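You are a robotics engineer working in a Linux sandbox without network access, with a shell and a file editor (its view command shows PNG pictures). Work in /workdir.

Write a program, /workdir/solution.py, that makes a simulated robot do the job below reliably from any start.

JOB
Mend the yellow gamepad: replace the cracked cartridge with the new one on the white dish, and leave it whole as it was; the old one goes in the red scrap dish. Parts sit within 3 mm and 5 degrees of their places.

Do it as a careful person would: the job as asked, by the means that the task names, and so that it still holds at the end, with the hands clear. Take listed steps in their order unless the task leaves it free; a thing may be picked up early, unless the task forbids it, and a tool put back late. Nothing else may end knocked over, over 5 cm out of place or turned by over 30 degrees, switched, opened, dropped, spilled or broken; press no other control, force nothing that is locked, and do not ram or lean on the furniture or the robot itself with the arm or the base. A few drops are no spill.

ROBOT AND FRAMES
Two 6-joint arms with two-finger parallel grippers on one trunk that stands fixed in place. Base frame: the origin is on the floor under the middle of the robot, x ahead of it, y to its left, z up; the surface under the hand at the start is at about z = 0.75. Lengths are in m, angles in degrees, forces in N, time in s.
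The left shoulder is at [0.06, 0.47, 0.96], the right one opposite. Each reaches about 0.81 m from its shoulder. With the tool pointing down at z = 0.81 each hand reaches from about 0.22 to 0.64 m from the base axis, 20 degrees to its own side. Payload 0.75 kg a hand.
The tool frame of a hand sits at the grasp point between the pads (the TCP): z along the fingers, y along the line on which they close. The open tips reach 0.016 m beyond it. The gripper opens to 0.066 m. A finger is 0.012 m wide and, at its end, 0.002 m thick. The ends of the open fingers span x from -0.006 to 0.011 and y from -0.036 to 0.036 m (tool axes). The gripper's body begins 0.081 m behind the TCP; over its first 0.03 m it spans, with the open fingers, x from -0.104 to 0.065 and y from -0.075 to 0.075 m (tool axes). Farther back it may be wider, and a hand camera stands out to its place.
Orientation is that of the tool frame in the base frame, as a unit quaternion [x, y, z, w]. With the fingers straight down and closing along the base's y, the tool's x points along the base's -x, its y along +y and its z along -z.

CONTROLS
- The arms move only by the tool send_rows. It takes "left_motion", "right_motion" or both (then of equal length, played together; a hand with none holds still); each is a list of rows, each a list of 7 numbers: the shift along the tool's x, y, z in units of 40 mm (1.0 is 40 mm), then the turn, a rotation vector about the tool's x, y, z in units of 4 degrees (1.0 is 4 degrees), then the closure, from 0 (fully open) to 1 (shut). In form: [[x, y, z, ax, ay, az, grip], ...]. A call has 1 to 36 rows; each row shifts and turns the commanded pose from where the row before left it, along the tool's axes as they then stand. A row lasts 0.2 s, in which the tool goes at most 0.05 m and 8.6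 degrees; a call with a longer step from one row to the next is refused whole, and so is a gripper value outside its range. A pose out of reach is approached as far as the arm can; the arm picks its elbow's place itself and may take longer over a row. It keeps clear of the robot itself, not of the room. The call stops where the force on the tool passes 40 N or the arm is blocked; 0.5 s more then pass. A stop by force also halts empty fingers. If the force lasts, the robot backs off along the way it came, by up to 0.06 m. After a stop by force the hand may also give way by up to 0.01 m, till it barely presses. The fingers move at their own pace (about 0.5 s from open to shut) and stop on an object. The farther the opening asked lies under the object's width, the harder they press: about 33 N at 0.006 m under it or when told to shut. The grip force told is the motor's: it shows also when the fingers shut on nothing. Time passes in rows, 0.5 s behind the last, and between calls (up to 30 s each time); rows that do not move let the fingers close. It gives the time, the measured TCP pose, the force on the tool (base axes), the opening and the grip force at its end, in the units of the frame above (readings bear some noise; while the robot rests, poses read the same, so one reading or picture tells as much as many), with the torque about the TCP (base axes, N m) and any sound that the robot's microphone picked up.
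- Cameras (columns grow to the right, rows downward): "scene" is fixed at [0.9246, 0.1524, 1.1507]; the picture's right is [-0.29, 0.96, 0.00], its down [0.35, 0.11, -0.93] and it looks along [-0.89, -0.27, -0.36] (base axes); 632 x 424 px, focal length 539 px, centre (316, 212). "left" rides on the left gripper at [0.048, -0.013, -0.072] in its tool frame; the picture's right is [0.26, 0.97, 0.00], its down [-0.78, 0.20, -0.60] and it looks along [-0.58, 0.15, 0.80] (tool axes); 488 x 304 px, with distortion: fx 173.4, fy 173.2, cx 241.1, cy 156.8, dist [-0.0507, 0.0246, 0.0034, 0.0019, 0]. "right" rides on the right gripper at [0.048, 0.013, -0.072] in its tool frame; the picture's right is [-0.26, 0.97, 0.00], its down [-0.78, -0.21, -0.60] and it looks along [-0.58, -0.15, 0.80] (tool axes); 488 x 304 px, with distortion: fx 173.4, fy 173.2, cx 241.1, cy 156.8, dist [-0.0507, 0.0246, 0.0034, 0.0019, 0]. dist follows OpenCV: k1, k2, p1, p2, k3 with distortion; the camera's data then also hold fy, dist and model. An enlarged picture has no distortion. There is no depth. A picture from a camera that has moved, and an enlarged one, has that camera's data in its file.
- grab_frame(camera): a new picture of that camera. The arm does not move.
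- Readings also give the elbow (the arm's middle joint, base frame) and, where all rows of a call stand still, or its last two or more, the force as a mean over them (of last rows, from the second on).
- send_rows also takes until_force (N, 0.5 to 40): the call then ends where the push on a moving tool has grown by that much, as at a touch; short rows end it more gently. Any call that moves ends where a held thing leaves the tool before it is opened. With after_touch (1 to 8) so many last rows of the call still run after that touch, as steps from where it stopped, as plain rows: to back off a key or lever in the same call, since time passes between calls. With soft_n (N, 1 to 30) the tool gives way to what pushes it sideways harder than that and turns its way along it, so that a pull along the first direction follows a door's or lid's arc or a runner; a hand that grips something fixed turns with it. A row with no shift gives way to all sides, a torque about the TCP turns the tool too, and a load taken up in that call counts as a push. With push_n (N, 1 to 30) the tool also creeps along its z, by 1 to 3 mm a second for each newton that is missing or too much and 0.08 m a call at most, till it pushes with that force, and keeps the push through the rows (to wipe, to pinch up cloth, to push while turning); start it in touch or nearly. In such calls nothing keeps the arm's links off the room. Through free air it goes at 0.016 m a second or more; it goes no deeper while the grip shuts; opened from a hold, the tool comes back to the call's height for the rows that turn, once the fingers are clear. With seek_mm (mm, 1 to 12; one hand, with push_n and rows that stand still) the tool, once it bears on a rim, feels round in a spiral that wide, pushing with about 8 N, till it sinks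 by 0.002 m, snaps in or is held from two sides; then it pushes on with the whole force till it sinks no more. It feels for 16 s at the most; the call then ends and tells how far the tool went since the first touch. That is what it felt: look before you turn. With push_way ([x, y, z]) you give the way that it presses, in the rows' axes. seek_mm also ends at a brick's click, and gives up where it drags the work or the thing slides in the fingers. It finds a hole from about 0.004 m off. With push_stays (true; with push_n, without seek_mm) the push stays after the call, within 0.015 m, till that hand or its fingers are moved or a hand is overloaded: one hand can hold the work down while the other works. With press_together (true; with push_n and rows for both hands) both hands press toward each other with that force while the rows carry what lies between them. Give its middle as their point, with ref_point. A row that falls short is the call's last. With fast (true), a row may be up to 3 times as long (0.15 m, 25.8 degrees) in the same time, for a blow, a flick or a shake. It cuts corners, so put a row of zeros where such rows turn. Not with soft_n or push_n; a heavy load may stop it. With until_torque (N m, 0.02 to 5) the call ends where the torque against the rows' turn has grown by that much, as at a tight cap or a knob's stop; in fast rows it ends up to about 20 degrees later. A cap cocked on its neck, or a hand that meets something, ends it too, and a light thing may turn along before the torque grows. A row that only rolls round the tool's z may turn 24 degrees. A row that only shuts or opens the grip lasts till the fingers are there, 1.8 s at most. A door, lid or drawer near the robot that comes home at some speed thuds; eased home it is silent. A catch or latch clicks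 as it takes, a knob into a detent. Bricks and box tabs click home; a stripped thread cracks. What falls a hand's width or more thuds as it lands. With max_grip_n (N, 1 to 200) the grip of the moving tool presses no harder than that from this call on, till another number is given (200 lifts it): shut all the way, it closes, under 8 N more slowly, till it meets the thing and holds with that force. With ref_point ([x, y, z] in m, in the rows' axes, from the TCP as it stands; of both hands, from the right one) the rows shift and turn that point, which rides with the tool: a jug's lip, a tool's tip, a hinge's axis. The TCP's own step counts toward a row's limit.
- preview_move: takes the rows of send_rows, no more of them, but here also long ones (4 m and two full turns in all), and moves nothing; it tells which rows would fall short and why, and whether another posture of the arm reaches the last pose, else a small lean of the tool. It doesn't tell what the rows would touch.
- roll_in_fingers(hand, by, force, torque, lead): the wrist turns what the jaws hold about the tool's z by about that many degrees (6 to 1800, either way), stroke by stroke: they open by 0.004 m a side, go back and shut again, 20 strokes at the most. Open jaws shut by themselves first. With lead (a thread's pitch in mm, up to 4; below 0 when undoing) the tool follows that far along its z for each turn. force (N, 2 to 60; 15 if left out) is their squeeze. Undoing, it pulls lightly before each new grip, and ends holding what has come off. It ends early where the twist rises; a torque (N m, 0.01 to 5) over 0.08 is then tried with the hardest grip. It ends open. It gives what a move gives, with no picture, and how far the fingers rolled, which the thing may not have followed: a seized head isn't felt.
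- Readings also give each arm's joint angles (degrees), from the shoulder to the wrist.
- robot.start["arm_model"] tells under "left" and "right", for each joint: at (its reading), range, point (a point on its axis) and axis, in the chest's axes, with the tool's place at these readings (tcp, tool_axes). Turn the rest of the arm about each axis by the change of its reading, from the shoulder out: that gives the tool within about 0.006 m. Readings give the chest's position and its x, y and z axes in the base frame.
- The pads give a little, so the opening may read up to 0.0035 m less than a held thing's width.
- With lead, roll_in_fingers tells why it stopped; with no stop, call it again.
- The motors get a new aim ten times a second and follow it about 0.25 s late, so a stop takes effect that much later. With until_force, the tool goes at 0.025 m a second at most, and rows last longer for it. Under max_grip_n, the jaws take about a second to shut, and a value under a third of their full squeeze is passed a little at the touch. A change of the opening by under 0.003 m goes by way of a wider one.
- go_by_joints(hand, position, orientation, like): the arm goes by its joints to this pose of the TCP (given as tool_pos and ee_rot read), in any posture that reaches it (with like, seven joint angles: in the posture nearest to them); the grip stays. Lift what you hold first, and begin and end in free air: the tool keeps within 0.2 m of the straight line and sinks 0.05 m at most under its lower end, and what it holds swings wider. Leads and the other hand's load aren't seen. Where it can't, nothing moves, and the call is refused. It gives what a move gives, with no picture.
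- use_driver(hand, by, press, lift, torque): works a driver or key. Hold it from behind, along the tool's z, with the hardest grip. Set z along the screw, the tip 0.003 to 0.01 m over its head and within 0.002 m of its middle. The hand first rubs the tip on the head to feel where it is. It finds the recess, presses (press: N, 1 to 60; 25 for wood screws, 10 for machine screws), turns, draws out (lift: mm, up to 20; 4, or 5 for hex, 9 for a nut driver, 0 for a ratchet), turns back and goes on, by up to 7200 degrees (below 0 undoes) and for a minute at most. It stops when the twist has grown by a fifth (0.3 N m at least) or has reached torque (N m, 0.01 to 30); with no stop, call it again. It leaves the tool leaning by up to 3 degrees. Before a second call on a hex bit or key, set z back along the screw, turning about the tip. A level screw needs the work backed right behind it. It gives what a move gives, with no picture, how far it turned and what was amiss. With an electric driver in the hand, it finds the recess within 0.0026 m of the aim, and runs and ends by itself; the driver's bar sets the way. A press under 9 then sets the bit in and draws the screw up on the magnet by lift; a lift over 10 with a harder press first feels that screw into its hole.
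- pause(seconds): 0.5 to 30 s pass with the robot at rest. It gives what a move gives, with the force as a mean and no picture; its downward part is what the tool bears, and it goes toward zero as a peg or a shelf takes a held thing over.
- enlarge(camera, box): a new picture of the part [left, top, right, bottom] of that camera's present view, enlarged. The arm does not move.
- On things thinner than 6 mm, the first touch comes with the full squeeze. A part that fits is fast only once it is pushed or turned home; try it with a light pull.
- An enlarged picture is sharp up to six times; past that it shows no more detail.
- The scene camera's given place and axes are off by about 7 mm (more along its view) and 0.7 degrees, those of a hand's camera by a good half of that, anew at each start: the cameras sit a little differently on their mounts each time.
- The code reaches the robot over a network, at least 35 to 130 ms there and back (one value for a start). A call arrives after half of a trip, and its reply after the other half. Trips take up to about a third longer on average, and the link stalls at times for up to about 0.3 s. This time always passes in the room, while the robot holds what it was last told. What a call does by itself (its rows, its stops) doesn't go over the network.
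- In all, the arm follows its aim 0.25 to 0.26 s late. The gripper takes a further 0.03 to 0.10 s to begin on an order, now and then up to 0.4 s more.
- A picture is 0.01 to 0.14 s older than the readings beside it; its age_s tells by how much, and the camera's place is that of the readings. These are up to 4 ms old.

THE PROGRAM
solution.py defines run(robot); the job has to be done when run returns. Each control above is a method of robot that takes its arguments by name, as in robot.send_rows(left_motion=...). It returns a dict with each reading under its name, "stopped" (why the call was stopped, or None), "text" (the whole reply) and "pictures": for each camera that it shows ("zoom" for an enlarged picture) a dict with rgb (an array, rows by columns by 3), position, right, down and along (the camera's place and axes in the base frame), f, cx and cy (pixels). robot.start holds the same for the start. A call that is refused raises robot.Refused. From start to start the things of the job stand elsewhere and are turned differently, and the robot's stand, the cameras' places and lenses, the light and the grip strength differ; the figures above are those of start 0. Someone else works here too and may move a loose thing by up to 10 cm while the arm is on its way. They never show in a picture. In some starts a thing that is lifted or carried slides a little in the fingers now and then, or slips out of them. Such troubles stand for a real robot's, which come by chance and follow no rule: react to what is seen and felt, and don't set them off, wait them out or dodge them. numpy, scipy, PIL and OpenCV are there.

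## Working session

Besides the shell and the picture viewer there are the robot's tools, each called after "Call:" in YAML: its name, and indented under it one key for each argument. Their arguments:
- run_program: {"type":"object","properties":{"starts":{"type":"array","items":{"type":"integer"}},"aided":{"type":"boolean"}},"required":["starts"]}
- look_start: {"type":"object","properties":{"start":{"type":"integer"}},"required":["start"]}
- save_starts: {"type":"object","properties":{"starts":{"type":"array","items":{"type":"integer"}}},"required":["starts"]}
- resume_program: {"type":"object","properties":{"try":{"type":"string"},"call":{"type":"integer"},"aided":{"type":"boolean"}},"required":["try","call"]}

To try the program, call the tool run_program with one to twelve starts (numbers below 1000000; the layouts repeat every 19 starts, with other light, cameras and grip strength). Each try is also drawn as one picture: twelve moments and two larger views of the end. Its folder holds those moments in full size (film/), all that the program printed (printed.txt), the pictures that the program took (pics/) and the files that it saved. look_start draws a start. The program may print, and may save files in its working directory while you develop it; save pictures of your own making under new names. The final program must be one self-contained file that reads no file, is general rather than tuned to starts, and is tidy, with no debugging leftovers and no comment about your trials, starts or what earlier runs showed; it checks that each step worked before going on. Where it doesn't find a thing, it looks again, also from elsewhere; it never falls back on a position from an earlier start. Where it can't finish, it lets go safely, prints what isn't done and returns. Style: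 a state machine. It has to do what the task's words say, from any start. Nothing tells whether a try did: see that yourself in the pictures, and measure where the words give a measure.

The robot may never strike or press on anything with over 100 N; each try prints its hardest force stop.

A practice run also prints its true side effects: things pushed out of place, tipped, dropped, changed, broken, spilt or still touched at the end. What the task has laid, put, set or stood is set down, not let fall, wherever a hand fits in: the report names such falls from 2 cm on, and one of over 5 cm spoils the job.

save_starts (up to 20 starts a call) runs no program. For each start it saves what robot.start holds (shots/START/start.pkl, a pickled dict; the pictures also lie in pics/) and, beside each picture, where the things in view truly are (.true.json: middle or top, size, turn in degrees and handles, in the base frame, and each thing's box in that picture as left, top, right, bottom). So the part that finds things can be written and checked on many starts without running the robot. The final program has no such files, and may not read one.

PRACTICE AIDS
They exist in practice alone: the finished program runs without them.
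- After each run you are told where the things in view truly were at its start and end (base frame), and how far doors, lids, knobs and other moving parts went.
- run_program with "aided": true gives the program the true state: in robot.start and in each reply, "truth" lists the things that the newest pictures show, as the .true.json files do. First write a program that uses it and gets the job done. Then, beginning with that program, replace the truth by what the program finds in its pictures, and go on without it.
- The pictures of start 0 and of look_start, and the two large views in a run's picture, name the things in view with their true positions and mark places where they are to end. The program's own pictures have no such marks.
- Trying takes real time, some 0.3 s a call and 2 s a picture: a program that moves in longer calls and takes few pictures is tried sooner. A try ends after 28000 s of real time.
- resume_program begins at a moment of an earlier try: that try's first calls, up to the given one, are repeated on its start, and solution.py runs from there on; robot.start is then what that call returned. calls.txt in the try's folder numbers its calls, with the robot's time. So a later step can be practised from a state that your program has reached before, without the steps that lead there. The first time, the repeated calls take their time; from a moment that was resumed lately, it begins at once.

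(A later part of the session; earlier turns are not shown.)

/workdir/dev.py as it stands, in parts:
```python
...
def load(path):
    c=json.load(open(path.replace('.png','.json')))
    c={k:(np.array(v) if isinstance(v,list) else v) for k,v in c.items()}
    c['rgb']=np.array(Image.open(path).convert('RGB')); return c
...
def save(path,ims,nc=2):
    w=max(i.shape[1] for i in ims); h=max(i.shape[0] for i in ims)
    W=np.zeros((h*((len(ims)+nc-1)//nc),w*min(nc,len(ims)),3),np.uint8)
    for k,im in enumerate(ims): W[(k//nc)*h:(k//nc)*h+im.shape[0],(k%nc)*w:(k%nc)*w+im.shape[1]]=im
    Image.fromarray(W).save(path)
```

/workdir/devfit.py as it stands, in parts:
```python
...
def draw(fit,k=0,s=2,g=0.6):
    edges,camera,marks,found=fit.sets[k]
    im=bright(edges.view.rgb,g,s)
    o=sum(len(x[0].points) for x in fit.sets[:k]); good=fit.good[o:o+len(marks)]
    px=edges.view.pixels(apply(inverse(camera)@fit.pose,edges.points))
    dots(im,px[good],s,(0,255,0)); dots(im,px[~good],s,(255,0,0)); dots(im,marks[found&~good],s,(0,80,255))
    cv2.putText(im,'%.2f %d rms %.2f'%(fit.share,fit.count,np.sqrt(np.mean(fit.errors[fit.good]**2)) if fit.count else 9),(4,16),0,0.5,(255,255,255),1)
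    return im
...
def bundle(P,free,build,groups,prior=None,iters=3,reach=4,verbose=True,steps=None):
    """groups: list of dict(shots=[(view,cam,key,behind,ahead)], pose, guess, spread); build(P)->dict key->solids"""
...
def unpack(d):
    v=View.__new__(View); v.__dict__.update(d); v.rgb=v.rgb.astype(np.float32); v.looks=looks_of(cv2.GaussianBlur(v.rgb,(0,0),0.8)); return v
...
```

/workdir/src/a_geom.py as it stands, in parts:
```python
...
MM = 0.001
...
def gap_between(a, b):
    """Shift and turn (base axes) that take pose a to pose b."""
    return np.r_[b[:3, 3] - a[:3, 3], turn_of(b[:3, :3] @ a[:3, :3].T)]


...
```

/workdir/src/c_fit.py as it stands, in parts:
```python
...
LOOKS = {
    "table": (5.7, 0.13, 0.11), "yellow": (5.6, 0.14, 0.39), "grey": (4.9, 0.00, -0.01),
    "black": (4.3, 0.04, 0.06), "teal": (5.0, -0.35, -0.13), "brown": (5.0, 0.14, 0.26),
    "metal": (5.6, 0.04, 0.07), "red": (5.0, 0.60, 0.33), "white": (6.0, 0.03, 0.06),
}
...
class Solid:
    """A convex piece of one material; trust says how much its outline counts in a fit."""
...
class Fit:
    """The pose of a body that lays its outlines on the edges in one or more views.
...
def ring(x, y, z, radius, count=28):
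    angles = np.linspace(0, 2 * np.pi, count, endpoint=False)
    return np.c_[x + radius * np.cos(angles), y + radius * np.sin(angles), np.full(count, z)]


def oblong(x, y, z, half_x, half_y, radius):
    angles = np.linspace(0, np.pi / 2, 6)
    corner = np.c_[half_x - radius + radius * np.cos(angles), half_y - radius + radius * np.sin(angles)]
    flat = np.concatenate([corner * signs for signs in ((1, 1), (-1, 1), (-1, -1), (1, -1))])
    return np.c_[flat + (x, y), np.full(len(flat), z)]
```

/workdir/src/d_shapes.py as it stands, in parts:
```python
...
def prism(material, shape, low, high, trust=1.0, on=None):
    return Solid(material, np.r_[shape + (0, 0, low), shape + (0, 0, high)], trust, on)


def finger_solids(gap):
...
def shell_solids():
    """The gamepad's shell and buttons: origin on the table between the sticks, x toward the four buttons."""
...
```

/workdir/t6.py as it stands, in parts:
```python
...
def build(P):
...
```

```bash
cd /workdir && cat src/x_dev.py tmp/e4.py tmp/e5.py t6.py devfit.py vz.py
```

```text
import pickle
np.set_printoptions(precision=2,suppress=True,linewidth=200)
def tr(r,name): return [t for t in r['truth'] if t['name']==name and 'centre' in t]
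def showtruth(r):
    print('   ',' '.join('%s %s y%d t%d;'%(t['name'].split()[0][:5],np.round(np.array(t['centre'])*1000).astype(int),t['yaw'],t['tilt']) for t in r['truth'] if 'centre' in t and t['name'] in ('yellow gamepad','cartridge','cracked cartridge','stick cover','thumb grip')))
def cam_mount(robot,side):
    s=robot.start; c=s['pictures'][side]
    T=pose(s[side+'_tool_pos'],from_quaternion(np.array(s[side+'_ee_rot'])))
    return inverse(T)@pose(c['position'],np.c_[c['right'],c['down'],c['along']])
def look_pose(mount,target,dist,heading,lean):
    T=pose((0,0,0),tool_axes(heading,lean)); C=T@mount
    return shifted(T,np.array(target)-dist*unit(-C[:3,3]+T[:3,:3]@[0.012,0,0])-C[:3,3])
def zoom_at(robot,side,u,v,k):
    w,h=488/k/2,304/k/2
    return robot.enlarge(camera=side,box=[int(u-w),int(v-h),int(u+w),int(v+h)])
DEVLOG=[]
_take=Arm.take
def _take2(self,reply):
    _take(self,reply)
    if hasattr(self,'command') and not self.stopped:
        DEVLOG.append((self.side,self.q.copy(),self.command.copy(),self.force.copy(),np.array(reply[self.side+'_torque'])))
    self.reply=reply
Arm.take=_take2
def grasp_pose(frame,point,heading,lean):
    T=frame@pose(np.array(point)*MM,tool_axes(heading,lean)); return T@pose(-TIP)
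def tip_in(frame,a): return apply(inverse(frame),apply(a.pose,TIP))*1000
def pack(v): return {k:x for k,x in v.__dict__.items() if k!='looks'}|dict(rgb=v.rgb.astype(np.uint8))
def resumed(robot,start,heard):
    now=robot.start; robot.start=pickle.load(open('/workdir/shots/%d/start.pkl'%start,'rb'))
    A={h:Hand(robot,h,heard) for h in ('right','left')}
    r=robot.pause(seconds=0.5)
    for a in A.values(): a.take(r); a.command=a.chain.forward(a.q+a.sag)[0]; a.closure=1.0 if r[a.side+'_grip_force']>5 else 1-a.gap/0.066
    return A
def run(robot):
    heard=[]; shots=[]
    try: body(robot,heard,shots)
    finally: pickle.dump((shots,DEVLOG),open('log.pkl','wb'))
def body(robot,heard,shots):
    A={h:Hand(robot,h,heard) for h in ('right','left')}
    for a in A.values(): a.align()
    a=A['right']
    t=tr(robot.start,'stick cover')[0]; st=dict(pad=flat_pose(*t['centre'][:2],0.75,np.radians(t['yaw'])))
    parts=dict(shell=shell_solids(),cover=moved(cover_solids(),0,26.5),g1=moved(grip_solids(),22,37.5),g2=moved(grip_solids(),-22,37.5))
    lean=np.radians(15); H=np.pi
    a.move(grasp_pose(st['pad'],(150,0,100),H,lean),0.2)
    f=a.calibrate(); print('calib',f.share,(apply(f.pose,TIP)-TIP)*1000)
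    b=A['left']; hp=st['pad']; HH=np.radians(25); HL=np.radians(40); spot=np.array([-43,-24,26.5])+[3.8*np.cos(HH),3.8*np.sin(HH),3.2]
    b.move(grasp_pose(hp,spot+(-30,0,110),HH,HL),0.2); f=b.calibrate(); print('calib',f.share)
    for h,rc in ((50,0.02),(14,0.004)):
        b.move(grasp_pose(hp,spot+(0,0,h),HH,HL),0.1)
        v,c=b.view(apply(hp,(0,0.006,0.03)),0.19)
        for r in (rc,0.003): f=Fit([(v,c,sum(parts.values(),[]),[],[(finger_solids(b.gap),c@inverse(b.mount))])],hp,[.01]*3+[.03]*3,reach=r,pivot=(0,0,.03)); hp=f.pose
        print('holder sees',f.share,gap_between(st['pad'],hp)[:3]*1000)
    b.open_to(0.0)
    for d in (0,-3,-6):
        b.move(grasp_pose(hp,spot+(0,0,d),HH,HL),0.03,free=False); print('hold',d,tip_in(hp,b)-spot,b.force)
    a.move(grasp_pose(st['pad'],(0,0,90),H,lean),0.2)
    def shot(tag,point,width):
        v,c=a.view(point,width); shots.append(dict(tag=tag,view={k:x for k,x in v.__dict__.items() if k!='looks'}|dict(rgb=v.rgb.astype(np.uint8)),cam=c,tool=c@inverse(a.mount),gap=a.gap,pad=st['pad'],truth=a.reply.get('truth'))); return v,c
    def look(reach=0.003,tag='look'):
        pad=st['pad']; v,c=shot(tag,apply(pad,(0,0.006,0.03)),0.19)
        f=Fit([(v,c,sum(parts.values(),[]),[],[(finger_solids(a.gap),c@inverse(a.mount))])],pad,[.01]*3+[.03]*3,reach=reach,pivot=(0,0,.03)); st['pad']=shots[-1]['pad']=f.pose; return f
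    look(0.02); look()
    def say(tag,p=None):
        print(tag,'t',a.reply['time_s'],'tip',tip_in(st['pad'],a),'F',a.force,'holder',a.reply['left_contact_force'],'gap',a.gap,heard,a.stopped or ''); heard.clear()
    def reach(p,tol):
        for k in range(6):
            a.move(grasp_pose(st['pad'],p,H,lean),0.06)
            if k==0: look()
            e=tip_in(st['pad'],a)-p
            if np.abs(e).max()<tol: break
        say('reach %d'%k)
    def rest(): a.send([a.chain.forward(a.q+a.sag)[0]])
    def take(name,x,z,width,park):
        a.open_to((width+12)*MM)
        reach((x,0,62),3); reach((x,0,z),0.7); shot(name+' before',apply(st['pad'],(x*MM,0,z*MM)),0.09)
        a.open_to(0.0); say('closed'); showtruth(robot.grab_frame(camera='scene'))
        p0=a.pose
        for dz in (1.5,3,4.5,6,8,10,12,15):
            a.move(shifted(p0,st['pad'][:3,2]*dz*MM),0.02,free=False); pop='pop' in heard; say('lift %.1f'%dz)
            if pop: break
        else: raise Trouble('no pop')
        a.move(shifted(p0,st['pad'][:3,2]*15*MM),0.02,free=False); say('up')
        showtruth(robot.grab_frame(camera='scene'))
        parts.pop(name,None)
        a.move(shifted(p0,UP*0.04),0.06); shot(name+' held over pad',apply(a.pose,TIP),0.09)
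        a.move(grasp_pose(st['pad'],(*park,z-base[name]+30),H,lean),0.15); shot(name+' held',apply(a.pose,TIP),0.09)
        a.move(grasp_pose(st['pad'],(*park,z-base[name]-2),H,lean),0.03,free=False); say('down'); rest()
        a.open_to((width+10)*MM); say('open'); P=apply(a.pose,TIP)
        a.move(shifted(a.pose,UP*0.03),0.06); shot(name+' table',P,0.09); showtruth(robot.grab_frame(camera='scene'))
        a.move(shifted(a.pose,UP*0.04),0.1); a.open_to(0.066)
        a.move(grasp_pose(st['pad'],(0,0,75),H,lean),0.15); look(0.008,name+' off'); shot(name+' off',apply(st['pad'],(0,0,0.03)),0.10)
    base=dict(g1=37.5,g2=37.5,cover=26.5,cart=19)
    take('g1',22,48.5,20,(110,20))
    take('g2',-22,48.5,20,(110,-30))
    def tour(tag):
        for hd,ln,d in [(90,10,0.15),(180,-15,0.15),(180,40,0.15),(135,-15,0.15)]:
            a.move(look_pose(a.mount,apply(st['pad'],(0,0,0.03)),d,np.radians(hd),np.radians(ln)),0.2)
            look(0.008,tag); shot(tag,apply(st['pad'],(0,0,0.03)),0.10)
        a.move(grasp_pose(st['pad'],(0,0,85),H,lean),0.15); look(0.008)
    take('cover',0,30.5,30,(170,0))
    take('cart',22,29.8,22,(110,70))
    b.move(shifted(b.pose,UP*0.03),0.06,free=False); b.move(pose([0.25,0.3,1.0],tool_axes(-np.pi/2,0)),0.2)
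    tour('tour socket')
def run(robot):
    heard=[]; shots=[]
    try: body(robot,heard,shots)
    finally: pickle.dump((shots,DEVLOG),open('log.pkl','wb'))
def body(robot,heard,shots):
    A=resumed(robot,3,heard); a,b=A['right'],A['left']
    old=pickle.load(open('/workdir/runs/022_start3/log.pkl','rb'))[0][-1]; a.mount=inverse(old['tool'])@old['cam']; pad=old['pad']
    a.sag=np.radians([0,-0.82,-0.27,0.1,-0.13,0])
    lean=np.radians(15); H=np.pi
    def shot(tag,point,width):
        v,c=a.view(point,width); shots.append(dict(tag=tag,view=pack(v),cam=c,tool=c@inverse(a.mount),gap=a.gap,pad=pad,truth=a.reply.get('truth'))); return v,c
    b.move(shifted(b.pose,UP*0.04),0.06,free=False); b.align(); b.move(pose([0.25,0.3,1.0],tool_axes(-np.pi/2,0)),0.2)
    a.move(shifted(a.pose,UP*0.015),0.06); a.align(); shot('held',apply(a.pose,TIP),0.07); shot('held',apply(a.pose,TIP),0.19)
    a.move(grasp_pose(pad,(110,70,50),H,lean),0.15); shot('held',apply(a.pose,TIP),0.07)
    a.move(grasp_pose(pad,(110,70,9),H,lean),0.03,free=False); a.send([a.chain.forward(a.q+a.sag)[0]]); a.open_to(0.036); P=apply(a.pose,TIP)
    a.move(shifted(a.pose,UP*0.03),0.06); shot('old',P,0.07); a.move(shifted(a.pose,UP*0.06),0.1); a.open_to(0.066)
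    new=np.array([0.44,-0.024,0.76])
    for hd,ln,d in [(90,10,0.16),(180,-15,0.16),(180,35,0.16),(135,-15,0.16),(90,-15,0.16)]:
        a.move(look_pose(a.mount,apply(pad,(0,0,0.03)),d,np.radians(hd),np.radians(ln)),0.2)
        shot('pad',apply(pad,(0,0,0.03)),0.19); shot('pad',apply(pad,(0,0,0.03)),0.085)
        shot('cover',apply(pad,(0.17,0,0.01)),0.13); shot('grips',apply(pad,(0.11,0,0.01)),0.13)
    for hd,ln,d in [(90,15,0.16),(30,35,0.16),(45,0,0.16)]:
        a.move(look_pose(a.mount,new,d,np.radians(hd),np.radians(ln)),0.2); shot('new',new,0.07); shot('red',np.array([0.323,-0.026,0.758]),0.15)
from devfit import *
LOOKS.update(socket=(4.7,0.0,0.3),steel=(5.3,0.04,0.05),hole=(4.0,0.15,0.1))
S3=pickle.load(open('runs/023_start3/log.pkl','rb'))[0]; S2=pickle.load(open('runs/022_start3/log.pkl','rb'))[0]
P=dict(so=11.5,sx=22,sy=0,h=11,cr=0.8,z1=13.5,z2=15,ro=7.5,ri=5.5,sr=2,z3=28,ox=-22,oy=0,hr=6.5,hx=22,ct=10.9,fr=10.53,f1=1.1,kr=9.72,k0=13.6,k1=16.5,kb=0.5,cx=38,cy=14.91,cc=5.78,cb=0.5)
def build(P):
    globals().update({'p_'+k:v for k,v in P.items()})
    def cart(m,low):
        sq=oblong(0,0,0,p_h,p_h,p_cr)
        return [prism(m,sq,low,p_z1,0.2),Solid(m,np.r_[sq+(0,0,p_z1-1),sq+(0,0,p_z1)]),prism('steel',ring(0,0,0,p_ro),p_z2-0.3,p_z2),prism('black',ring(0,0,0,p_ri),p_z2,p_z2),
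                prism('steel',ring(0,0,0,p_sr),p_z2+1,p_z3-0.5,0.0),prism('metal',ring(0,0,0,p_sr),p_z3-1.5,p_z3-0.5,0.5)]
    mv=lambda S,x,y,z:[Solid(s.material,s.points/MM+(x,y,z),s.trust,s.on) for s in S]
    cs=oblong(0,0,0,p_cx,p_cy,p_cc)
    cover=[prism('grey',cs,0,p_ct-1,0.2),Solid('grey',np.r_[cs+(0,0,p_ct-1.5),cs+(0,0,p_ct-p_cb),oblong(0,0,p_ct,p_cx-p_cb,p_cy-p_cb,p_cc-p_cb)])]
    holes=lambda m:[prism(m,ring(x,0,0,p_hr),p_ct,p_ct) for x in (p_hx,-p_hx)]
    grip=[prism('black',ring(0,0,0,p_fr),0,p_f1,1),Solid('black',np.r_[ring(0,0,p_k0,p_kr),ring(0,0,p_k1-p_kb,p_kr),ring(0,0,p_k1,p_kr-p_kb)])]
    grip.insert(1,prism('black',ring(0,0,0,7.5),1,p_k0,0))
    return dict(pad=shell_solids()+[prism('socket',oblong(p_sx,p_sy,0,p_so,p_so,0.1),26.5,26.5)]+mv(cart('teal',7.5),p_ox,p_oy,19),
                teal=cart('teal',0),brown=cart('brown',0),cover=cover+holes('hole'),grip=grip,
                padc=shell_solids()+mv(cover+holes('black'),0,0,26.5))
def sh(s,key): return (unpack(s['view']),s['cam'],key,[],[(finger_solids(s['gap']),s['tool'])])
pad=S3[0]['pad']; groups=[]
def add(shots,T,piv,reach=0.008,sp=.03): groups.append(dict(shots=shots,pose=T,guess=T,spread=[.01]*3+[sp]*3,reach=reach,pivot=piv))
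for i in range(5):
    add([sh(S3[4+4*i],'pad'),sh(S3[5+4*i],'pad')],pad,(0,0,.026))
def W(x,y,z,yaw,i):  # truth -> frame of the i-th tour view
    return groups[i]['pose']@inverse(flat_pose(0.3298,-0.187,0.75,np.radians(-92)))@flat_pose(x,y,z,np.radians(yaw))
bundle(P,['so','sx','sy','ox','oy','ro','ri'],build,groups,iters=2)
for i in (0,1,2): add([sh(S3[6+4*i],'cover')],W(0.325,-0.352,0.75,-93,i),(0,0,.01))
for i,xy in ((0,(0.298,-0.289)),(0,(0.354,-0.291)),(2,(0.354,-0.291))): add([sh(S3[7+4*i],'grip')],W(*xy,0.75,0,i),(0,0,.01),0.006,.01)
add([sh(S3[2],'brown')],S3[2]['tool']@inverse(grasp_pose(np.eye(4),(0,0,10.5),np.pi,np.radians(15))),(0,0,.014),0.003)
add([sh(S3[3],'brown')],W(0.394,-0.298,0.75,-92,0),(0,0,.014))
for k in (24,26): add([sh(S3[k],'teal')],flat_pose(0.44,-0.024,0.75,np.radians(-166)),(0,0,.014),0.015)
add([sh(S2[16],'padc'),sh(S2[17],'padc')],S2[16]['pad'],(0,0,.026),0.002); add([sh(S2[19],'padc'),sh(S2[20],'padc')],S2[19]['pad'],(0,0,.026),0.002)
bundle(P,[k for k in P if k not in('kr',)],build,groups,iters=6,prior=dict(z3=(28,.3),h=(11,.2),hx=(22,.1),k1=(16.8,.4)))
print([round(G['fit'].share,2) for G in groups])
pickle.dump(P,open('tmp/P6.pkl','wb'))
save('tmp/a.png',[draw(groups[i]['fit'],k,1.3) for i,k in ((1,1),(2,1),(5,0),(8,0),(11,0),(13,0),(14,0),(16,1),(15,1))],3)
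from dev import *
exec(open('src/a_geom.py').read()); exec(open('src/b_arm.py').read()); exec(open('src/c_fit.py').read())
from scipy.interpolate import CubicSpline
def draw(fit,k=0,s=2,g=0.6):
    edges,camera,marks,found=fit.sets[k]
    im=bright(edges.view.rgb,g,s)
    o=sum(len(x[0].points) for x in fit.sets[:k]); good=fit.good[o:o+len(marks)]
    px=edges.view.pixels(apply(inverse(camera)@fit.pose,edges.points))
    dots(im,px[good],s,(0,255,0)); dots(im,px[~good],s,(255,0,0)); dots(im,marks[found&~good],s,(0,80,255))
    cv2.putText(im,'%.2f %d rms %.2f'%(fit.share,fit.count,np.sqrt(np.mean(fit.errors[fit.good]**2)) if fit.count else 9),(4,16),0,0.5,(255,255,255),1)
    return im
def rim_dist(view,solid,t,marks,normals):
    c=view.pixels(apply(t,solid.outline(t))); a=c; b=np.roll(c,-1,0); d=b-a
    w=np.clip(np.einsum('nmk,mk->nm',marks[:,None]-a,d)/np.maximum((d*d).sum(1),1e-9),0,1)
    v=marks[:,None]-(a+w[...,None]*d); dist=np.linalg.norm(v,axis=2); j=dist.argmin(1); i=np.arange(len(marks))
    return dist[i,j]*np.sign((v[i,j]*normals).sum(1))
def bundle(P,free,build,groups,prior=None,iters=3,reach=4,verbose=True,steps=None):
    """groups: list of dict(shots=[(view,cam,key,behind,ahead)], pose, guess, spread); build(P)->dict key->solids"""
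    for it in range(iters):
        M=build(P); H=np.zeros((len(free),)*2); g=np.zeros(len(free)); tot=[]
        Ms=[build({**P,k:P[k]+0.05}) for k in free]
        for G in groups:
            shots=[(v,c,M[key],bh,ah) for v,c,key,bh,ah in G['shots']]
            f=Fit(shots,G['guess'],G['spread'],reach=G.pop('reach',0.0005),start=G['pose'],pivot=G.get('pivot',(0,0,0)),axes=G.get('axes',np.eye(3))); f.refine(reach); G['pose']=f.pose; G['fit']=f
            A=[];B=[];E=[];W=[]
            keys={id(s[0]):s[2] for s in G['shots']}
            for edges,cam,marks,found in f.sets:
                key=keys[id(edges.view)]; t=inverse(cam)@f.pose; view=edges.view
                pts=apply(f.pose,edges.points); seen=apply(inverse(cam),pts)
                slope=np.c_[edges.normals,-(edges.normals*seen[:,:2]).sum(1)/seen[:,2]]; slope=(slope*view.f/seen[:,2:])@cam[:3,:3].T
                rows=np.c_[slope,np.cross(pts-apply(f.pose,f.pivot),slope)]
                e=np.zeros(len(marks)); Jp=np.zeros((len(marks),len(free)))
                for s in np.unique(edges.solid):
                    m=edges.solid==s; S=M[key][s]
                    e[m]=rim_dist(view,S,t,marks[m],edges.normals[m])
                    for j,Mj in enumerate(Ms):
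                        Sj=Mj[key][s]
                        if not np.array_equal(Sj.points,S.points) or getattr(Sj,'radius',0)!=getattr(S,'radius',0) or getattr(Sj,'drop',0)!=getattr(S,'drop',0):
                            Jp[m,j]=-(rim_dist(view,Sj,t,marks[m],edges.normals[m])-e[m])/0.05
                A.append(rows);B.append(Jp);E.append(e);W.append(found*edges.trust/(1+(e/1.0)**2)/1.5**2)
            A,B,E,W=map(np.concatenate,(A,B,E,W))
            Haa=(A.T*W)@A+f.prior; Hab=(A.T*W)@B; ga=A.T@(W*E)+f.prior@gap_between(f.pose@pose(f.pivot),f.guess)
            K=np.linalg.solve(Haa,Hab); H+=(B.T*W)@B-Hab.T@K; g+=B.T@(W*E)-K.T@ga; tot.append((f.share,np.sqrt((W*E*E).sum()/W.sum())))
        H+=np.eye(len(free))*0.5
        for k,(m,sd) in (prior or {}).items():
            if k in free: j=free.index(k); H[j,j]+=1/sd**2; g[j]+=(m-P[k])/sd**2
        d=np.linalg.solve(H,g); sd=np.sqrt(np.diag(np.linalg.inv(H)))
        for k,x in zip(free,d): P[k]+=float(np.clip(x,-1.5,1.5))
        if verbose: print('it',it,np.mean(tot,0),'max step %.2f'%np.abs(d).max())
    if verbose: print(', '.join('%s=%.2f(%.2f)'%(k,P[k],s) for k,s in zip(free,sd)))
    return P
exec(open('src/d_shapes.py').read())
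def unpack(d):
    v=View.__new__(View); v.__dict__.update(d); v.rgb=v.rgb.astype(np.float32); v.looks=looks_of(cv2.GaussianBlur(v.rgb,(0,0),0.8)); return v
def grasp_pose(frame,point,heading,lean):
    T=frame@pose(np.array(point)*MM,tool_axes(heading,lean)); return T@pose(-TIP)
import sys
from dev import *
d=sys.argv[1]; pat=sys.argv[2] if len(sys.argv)>2 else '*zoom'; nc=int(sys.argv[3]) if len(sys.argv)>3 else 3; s=float(sys.argv[4]) if len(sys.argv)>4 else 1
fs=sorted(glob.glob(f'runs/{d}*/pics/{pat}.png'))
ims=[]
for f in fs:
    im=bright(np.array(Image.open(f).convert('RGB')),0.6,s)
    cv2.putText(im,f.split('/')[-1][:-4],(2,12),0,0.4,(0,255,0),1); ims.append(im)
save('tmp/a.png',ims,nc)
```

```bash
cd /workdir && cat dev.py && python vz.py 023 '*zoom' 6 0.6 && python - <<'E'
import pickle
S=pickle.load(open('runs/023_start3/log.pkl','rb'))[0]
print([(i,s['tag']) for i,s in enumerate(S)])
S=pickle.load(open('runs/022_start3/log.pkl','rb'))[0]
print([(i,s['tag']) for i,s in enumerate(S)])
E
```

```text
import numpy as np, pickle, cv2, json, glob
from PIL import Image
from scipy.spatial.transform import Rotation as Rot
np.set_printoptions(precision=2,suppress=True,linewidth=200)
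def load(path):
    c=json.load(open(path.replace('.png','.json')))
    c={k:(np.array(v) if isinstance(v,list) else v) for k,v in c.items()}
    c['rgb']=np.array(Image.open(path).convert('RGB')); return c
def proj(c,P):
    d=np.atleast_2d(P)-c['position']
    z=d@c['along']; x=d@c['right']/z; y=d@c['down']/z
    if 'dist' in c:
        k1,k2,p1,p2,k3=c['dist']; r2=x*x+y*y; k=1+k1*r2+k2*r2*r2
        x,y=x*k+2*p1*x*y+p2*(r2+2*x*x), y*k+p1*(r2+2*y*y)+2*p2*x*y
    return np.c_[c['cx']+c['f']*x,c['cy']+c.get('fy',c['f'])*y]
def bright(rgb,g=0.5,s=2):
    a=(np.clip(rgb/np.percentile(rgb,99),0,1)**g*255).astype(np.uint8)
    return cv2.resize(a,None,fx=s,fy=s,interpolation=cv2.INTER_CUBIC)
def dots(im,uv,s=2,col=(0,255,0),r=1):
    for u,v in uv:
        if abs(u)<5000 and abs(v)<5000: cv2.circle(im,(int(round(((u+.5)*s-.5)*16)),int(round(((v+.5)*s-.5)*16))),r*16,col,-1,cv2.LINE_AA,4)
def circ(c,r,n=40):
    a=np.linspace(0,2*np.pi,n,endpoint=False); return np.c_[c[0]+r*np.cos(a),c[1]+r*np.sin(a),np.full(n,c[2])]
def save(path,ims,nc=2):
    w=max(i.shape[1] for i in ims); h=max(i.shape[0] for i in ims)
    W=np.zeros((h*((len(ims)+nc-1)//nc),w*min(nc,len(ims)),3),np.uint8)
    for k,im in enumerate(ims): W[(k//nc)*h:(k//nc)*h+im.shape[0],(k%nc)*w:(k%nc)*w+im.shape[1]]=im
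    Image.fromarray(W).save(path)
[(0, 'held'), (1, 'held'), (2, 'held'), (3, 'old'), (4, 'pad'), (5, 'pad'), (6, 'cover'), (7, 'grips'), (8, 'pad'), (9, 'pad'), (10, 'cover'), (11, 'grips'), (12, 'pad'), (13, 'pad'), (14, 'cover'), (15, 'grips'), (16, 'pad'), (17, 'pad'), (18, 'cover'), (19, 'grips'), (20, 'pad'), (21, 'pad'), (22, 'cover'), (23, 'grips'), (24, 'new'), (25, 'red'), (26, 'new'), (27, 'red')]
[(0, 'look'), (1, 'look'), (2, 'look'), (3, 'look'), (4, 'g1 before'), (5, 'g1 held over pad'), (6, 'g1 held'), (7, 'g1 table'), (8, 'g1 off'), (9, 'g1 off'), (10, 'look'), (11, 'look'), (12, 'g2 before'), (13, 'g2 held over pad'), (14, 'g2 held'), (15, 'g2 table'), (16, 'g2 off'), (17, 'g2 off'), (18, 'look'), (19, 'look'), (20, 'cover before'), (21, 'cover held over pad'), (22, 'cover held'), (23, 'cover table'), (24, 'cover off'), (25, 'cover off'), (26, 'look'), (27, 'look'), (28, 'cart before')]
```

View /workdir/tmp/a.png

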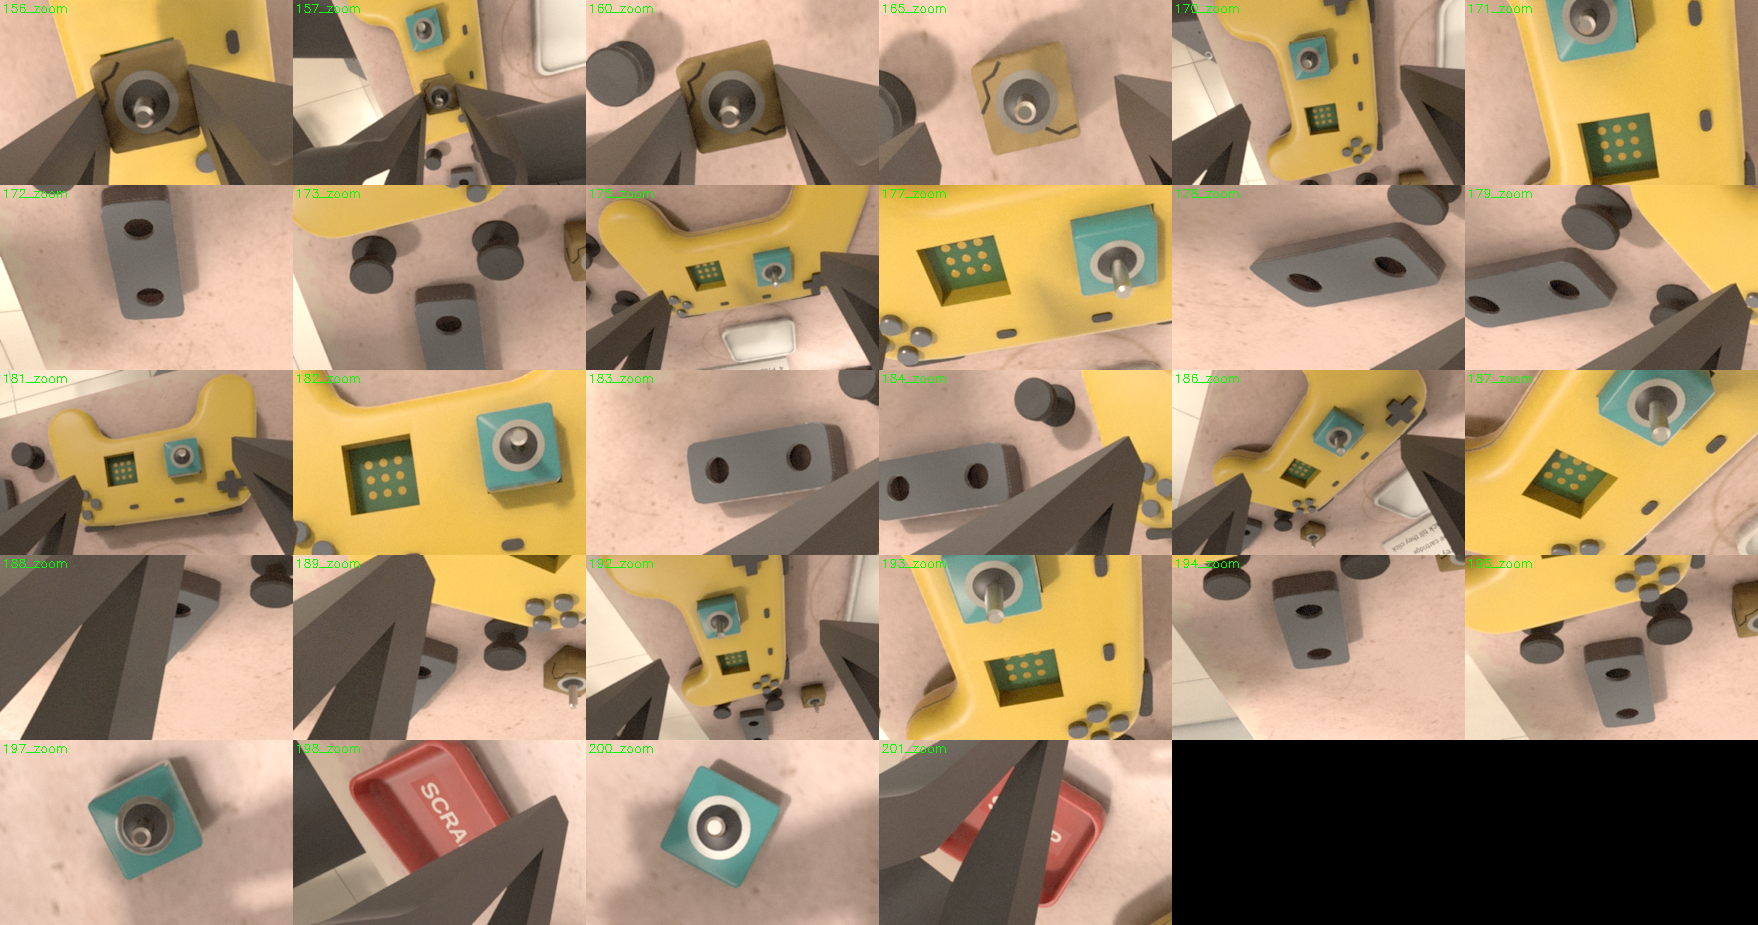

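```bash
cd /workdir && python - <<'E'
import re
s=open('t6.py').read()
s=s.replace("bundle(P,[k for k in P if k not in('kr',)]","""M=build(P)
for i,G in enumerate(groups):
    f=Fit([(v,c,M[k],b,a) for v,c,k,b,a in G['shots']],G['guess'],G['spread'],reach=G.get('reach',0.001),start=G['pose'],pivot=G['pivot']); print(i,G['shots'][0][2],round(f.share,2),f.count,gap_between(G['pose'],f.pose)*[1e3,1e3,1e3,57,57,57])
raise SystemExit
bundle(P,[k for k in P if k not in('kr',)]""")
open('tmp/t6b.py','w').write(s)
E
PYTHONPATH=. python tmp/t6b.py
```

```text
Traceback (most recent call last):
  File "/workdir/tmp/t6b.py", line 1, in <module>
    from devfit import *
  File "/workdir/devfit.py", line 1, in <module>
    from dev import *
  File "/workdir/dev.py", line 1, in <module>
    import numpy as np, pickle, cv2, json, glob
ModuleNotFoundError: No module named 'cv2'
```

```bash
cd /workdir && echo $PYTHONPATH; cp tmp/t6b.py t6b.py; python t6b.py
```

```text
it 0 [0.73 0.63] max step 0.26
it 1 [0.75 0.59] max step 0.13
so=11.33(0.03), sx=22.01(0.06), sy=-0.06(0.04), ox=-21.61(0.06), oy=-0.23(0.05), ro=7.47(0.02), ri=5.47(0.02)
0 pad 0.81 552 [-0.05 -0.06  0.   -0.29  0.14 -0.05]
1 pad 0.68 523 [-0.22  0.11  0.22  0.01  0.12 -0.06]
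2 pad 0.82 622 [-0.06  0.02  0.07 -0.17  0.22 -0.01]
3 pad 0.67 477 [ 0.09  0.04 -0.11 -0.05 -0.02 -0.13]
4 pad 0.64 448 [ 0.04 -0.09 -0.17 -0.12 -0.02 -0.04]
5 cover 0.9 133 [ 0.03 -1.31  1.79 -1.23  0.5   0.65]
6 cover 0.84 122 [ 0.5   0.43  0.9  -0.24 -0.47  0.63]
7 cover 0.85 112 [-0.08 -0.94  0.25 -0.76  0.89  0.63]
8 grip 1.0 57 [ 0.08 -1.64  1.15 -0.    0.09  0.  ]
9 grip 1.0 62 [ 0.12 -0.8   0.83 -0.05  0.23  0.  ]
10 grip 0.0 0 [0. 0. 0. 0. 0. 0.]
11 brown 0.96 195 [ 0.13 -0.97  1.37 -1.   -0.71  0.27]
12 brown 0.97 245 [ 2.5  -3.2   3.03 -2.06  1.71 -0.24]
13 teal 0.78 153 [ 0.43  2.42 -1.19 -1.12  0.2  -1.61]
14 teal 0.96 239 [-0.8   4.07  1.27  1.72  0.75 -1.05]
15 padc 0.83 611 [-0.   -0.01  0.13  0.1  -0.02  0.05]
16 padc 0.72 444 [-0.04 -0.1  -0.07 -0.05 -0.32  0.05]
```

```bash
cd /workdir && rm t6b.py && sed -i 's/,(2,(0.354,-0.291)))/)/' t6.py && sed -i 's/((1,1),(2,1),(5,0),(8,0),(11,0),(13,0),(14,0),(16,1),(15,1))/((1,1),(2,1),(5,0),(8,0),(10,0),(12,0),(13,0),(15,1),(14,1))/' t6.py && python t6.py
```

```text
it 0 [0.73 0.63] max step 0.26
it 1 [0.75 0.59] max step 0.13
so=11.33(0.03), sx=22.01(0.06), sy=-0.06(0.04), ox=-21.61(0.06), oy=-0.23(0.05), ro=7.47(0.02), ri=5.47(0.02)
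it 0 [0.85 0.48] max step 0.95
it 1 [0.87 0.39] max step 0.25
it 2 [0.87 0.38] max step 0.07
it 3 [0.87 0.38] max step 0.03
it 4 [0.87 0.38] max step 0.02
it 5 [0.87 0.38] max step 0.01
so=11.26(0.03), sx=22.04(0.06), sy=-0.04(0.04), h=11.03(0.02), cr=1.49(0.09), z1=14.79(0.09), z2=15.75(0.08), ro=7.47(0.01), ri=5.47(0.01), sr=2.18(0.03), z3=28.45(0.13), ox=-21.66(0.06), oy=-0.37(0.05), hr=6.39(0.04), hx=22.03(0.07), ct=10.81(0.30), fr=10.48(0.15), f1=1.15(0.64), k0=12.95(0.57), k1=16.81(0.37), kb=0.36(0.50), cx=38.10(0.13), cy=14.93(0.05), cc=5.89(0.23), cb=0.54(0.16)
[0.87, 0.76, 0.88, 0.77, 0.75, 0.88, 0.82, 0.85, 1.0, 1.0, 0.99, 0.99, 0.84, 0.96, 0.84, 0.74]
```

View /workdir/tmp/a.png

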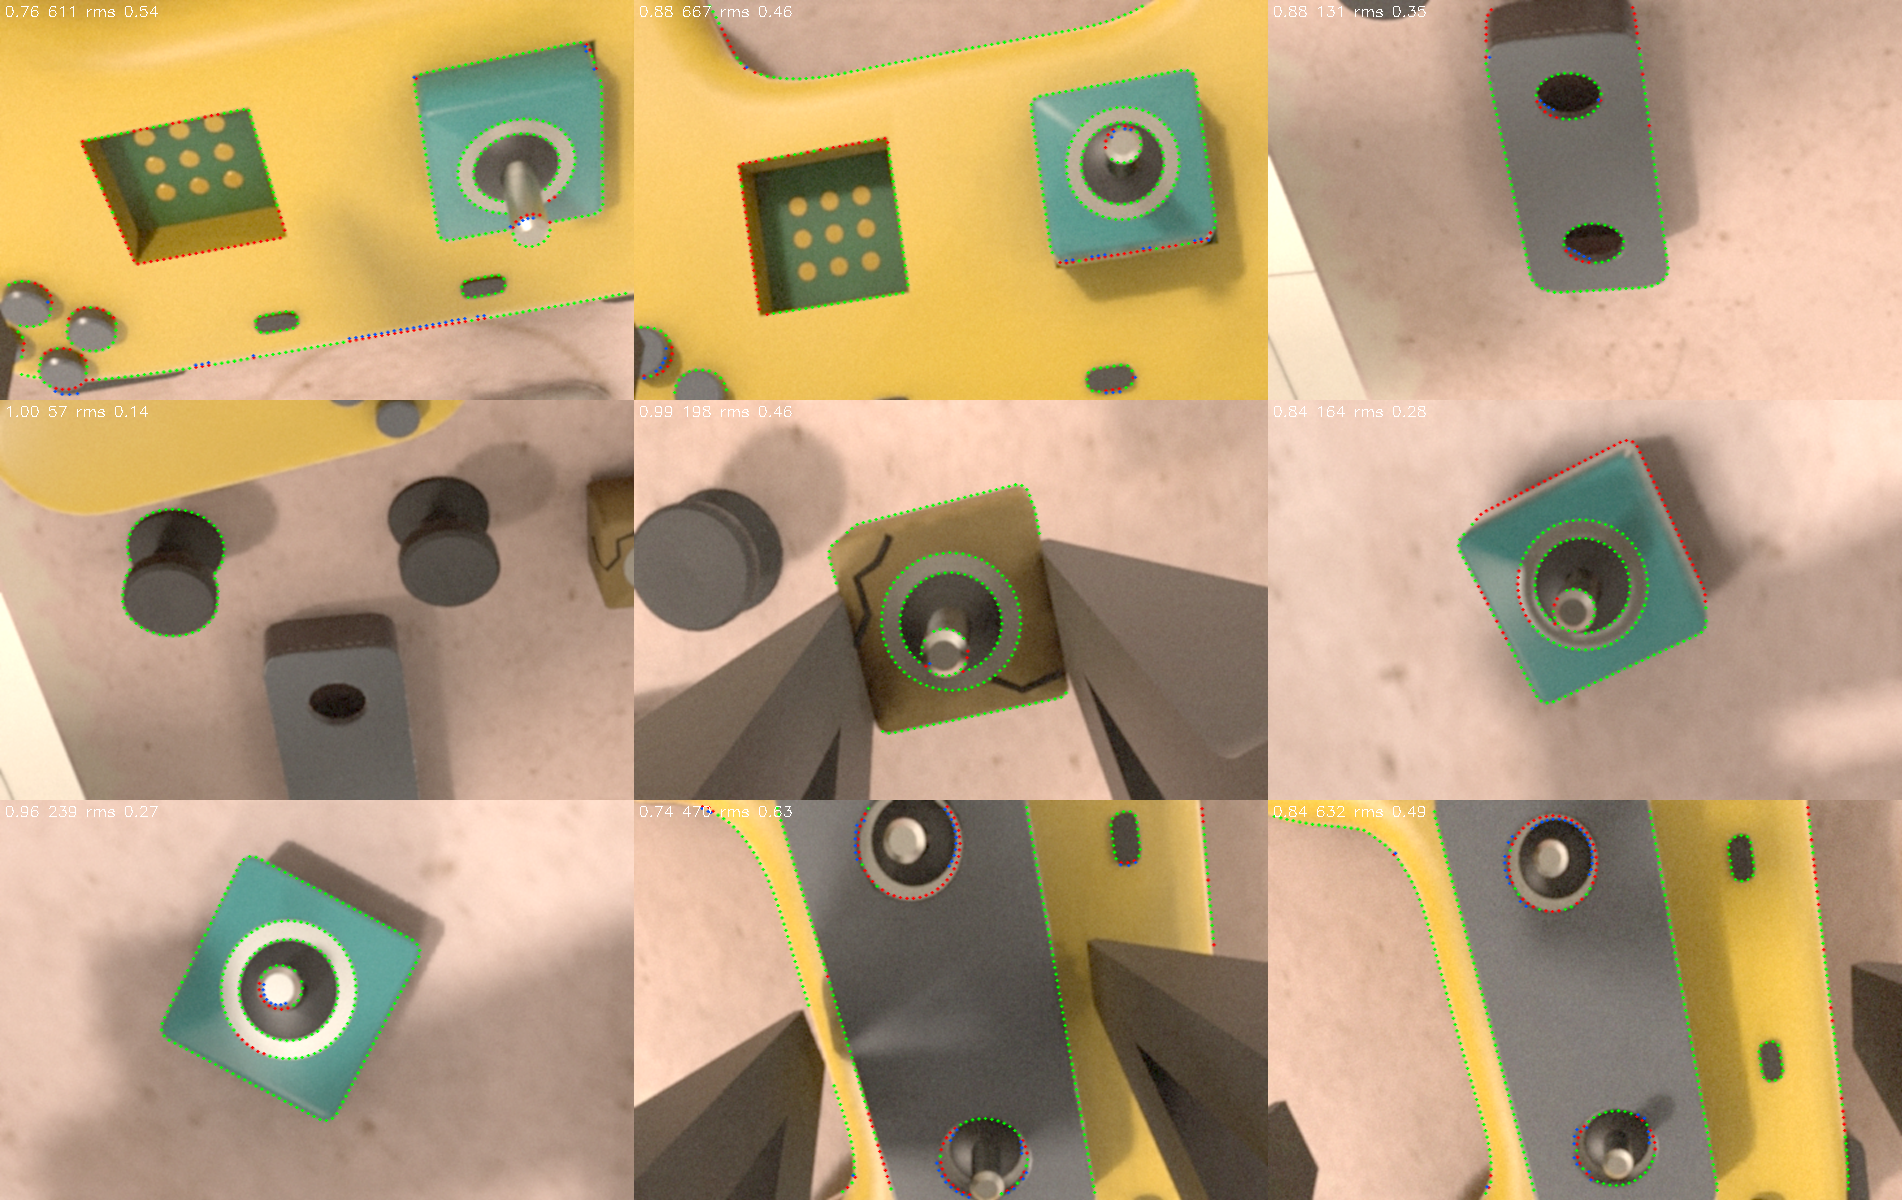

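```bash
cd /workdir && cat > t7.py <<'E'
from devfit import *
LOOKS.update(shade=(4.9,0.14,0.39),steel=(5.3,0.04,0.05),hole=(4.0,0.15,0.1))
S3=pickle.load(open('runs/023_start3/log.pkl','rb'))[0]; S2=pickle.load(open('runs/022_start3/log.pkl','rb'))[0]
P=pickle.load(open('tmp/P6.pkl','rb')); P.update(dp=5.2,dr=1.3,dz=19.3)
def build(P):
    globals().update({'p_'+k:v for k,v in P.items()})
    def cart(m,low):
        sq=oblong(0,0,0,p_h,p_h,p_cr)
        return [prism(m,sq,low,p_z1,0.2),Solid(m,np.r_[sq+(0,0,p_z1-1),sq+(0,0,p_z1)]),prism('steel',ring(0,0,0,p_ro),p_z2-0.3,p_z2),prism('black',ring(0,0,0,p_ri),p_z2,p_z2),
                prism('steel',ring(0,0,0,p_sr),p_z2+1,p_z3-0.5,0.0),prism('metal',ring(0,0,0,p_sr),p_z3-1.5,p_z3-0.5,0.5)]
    mv=lambda S,x,y,z:[Solid(s.material,s.points/MM+(x,y,z),s.trust,s.on) for s in S]
    dots=[prism('yellow',ring(p_sx+i*p_dp,p_sy+j*p_dp,0,p_dr),p_dz,p_dz) for i in(-1,0,1) for j in (-1,0,1)]
    return dict(pad=shell_solids()+[prism('shade',oblong(p_sx,p_sy,0,p_so,p_so,0.1),26.5,26.5)]+dots+mv(cart('teal',7.5),p_ox,p_oy,19))
def sh(s,key): return (unpack(s['view']),s['cam'],key,[],[(finger_solids(s['gap']),s['tool'])])
pad=S3[0]['pad']; groups=[]
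def add(shots,T,piv,reach=0.008,sp=.03): groups.append(dict(shots=shots,pose=T,guess=T,spread=[.01]*3+[sp]*3,reach=reach,pivot=piv))
for i in range(5):
    add([sh(S3[4+4*i],'pad'),sh(S3[5+4*i],'pad')],pad,(0,0,.026))
bundle(P,['so','sx','sy','ox','oy','dp','dr','dz'],build,groups,iters=5,reach=6)
save('tmp/a.png',[draw(groups[i]['fit'],1,1.1) for i in range(5)],3)
E
python t7.py
```

```text
it 0 [0.9  0.46] max step 0.18
it 1 [0.91 0.39] max step 0.03
it 2 [0.91 0.39] max step 0.01
it 3 [0.91 0.39] max step 0.00
it 4 [0.91 0.39] max step 0.00
so=11.30(0.02), sx=22.04(0.04), sy=-0.09(0.03), ox=-21.67(0.05), oy=-0.39(0.04), dp=5.00(0.02), dr=1.36(0.02), dz=19.51(0.05)
```

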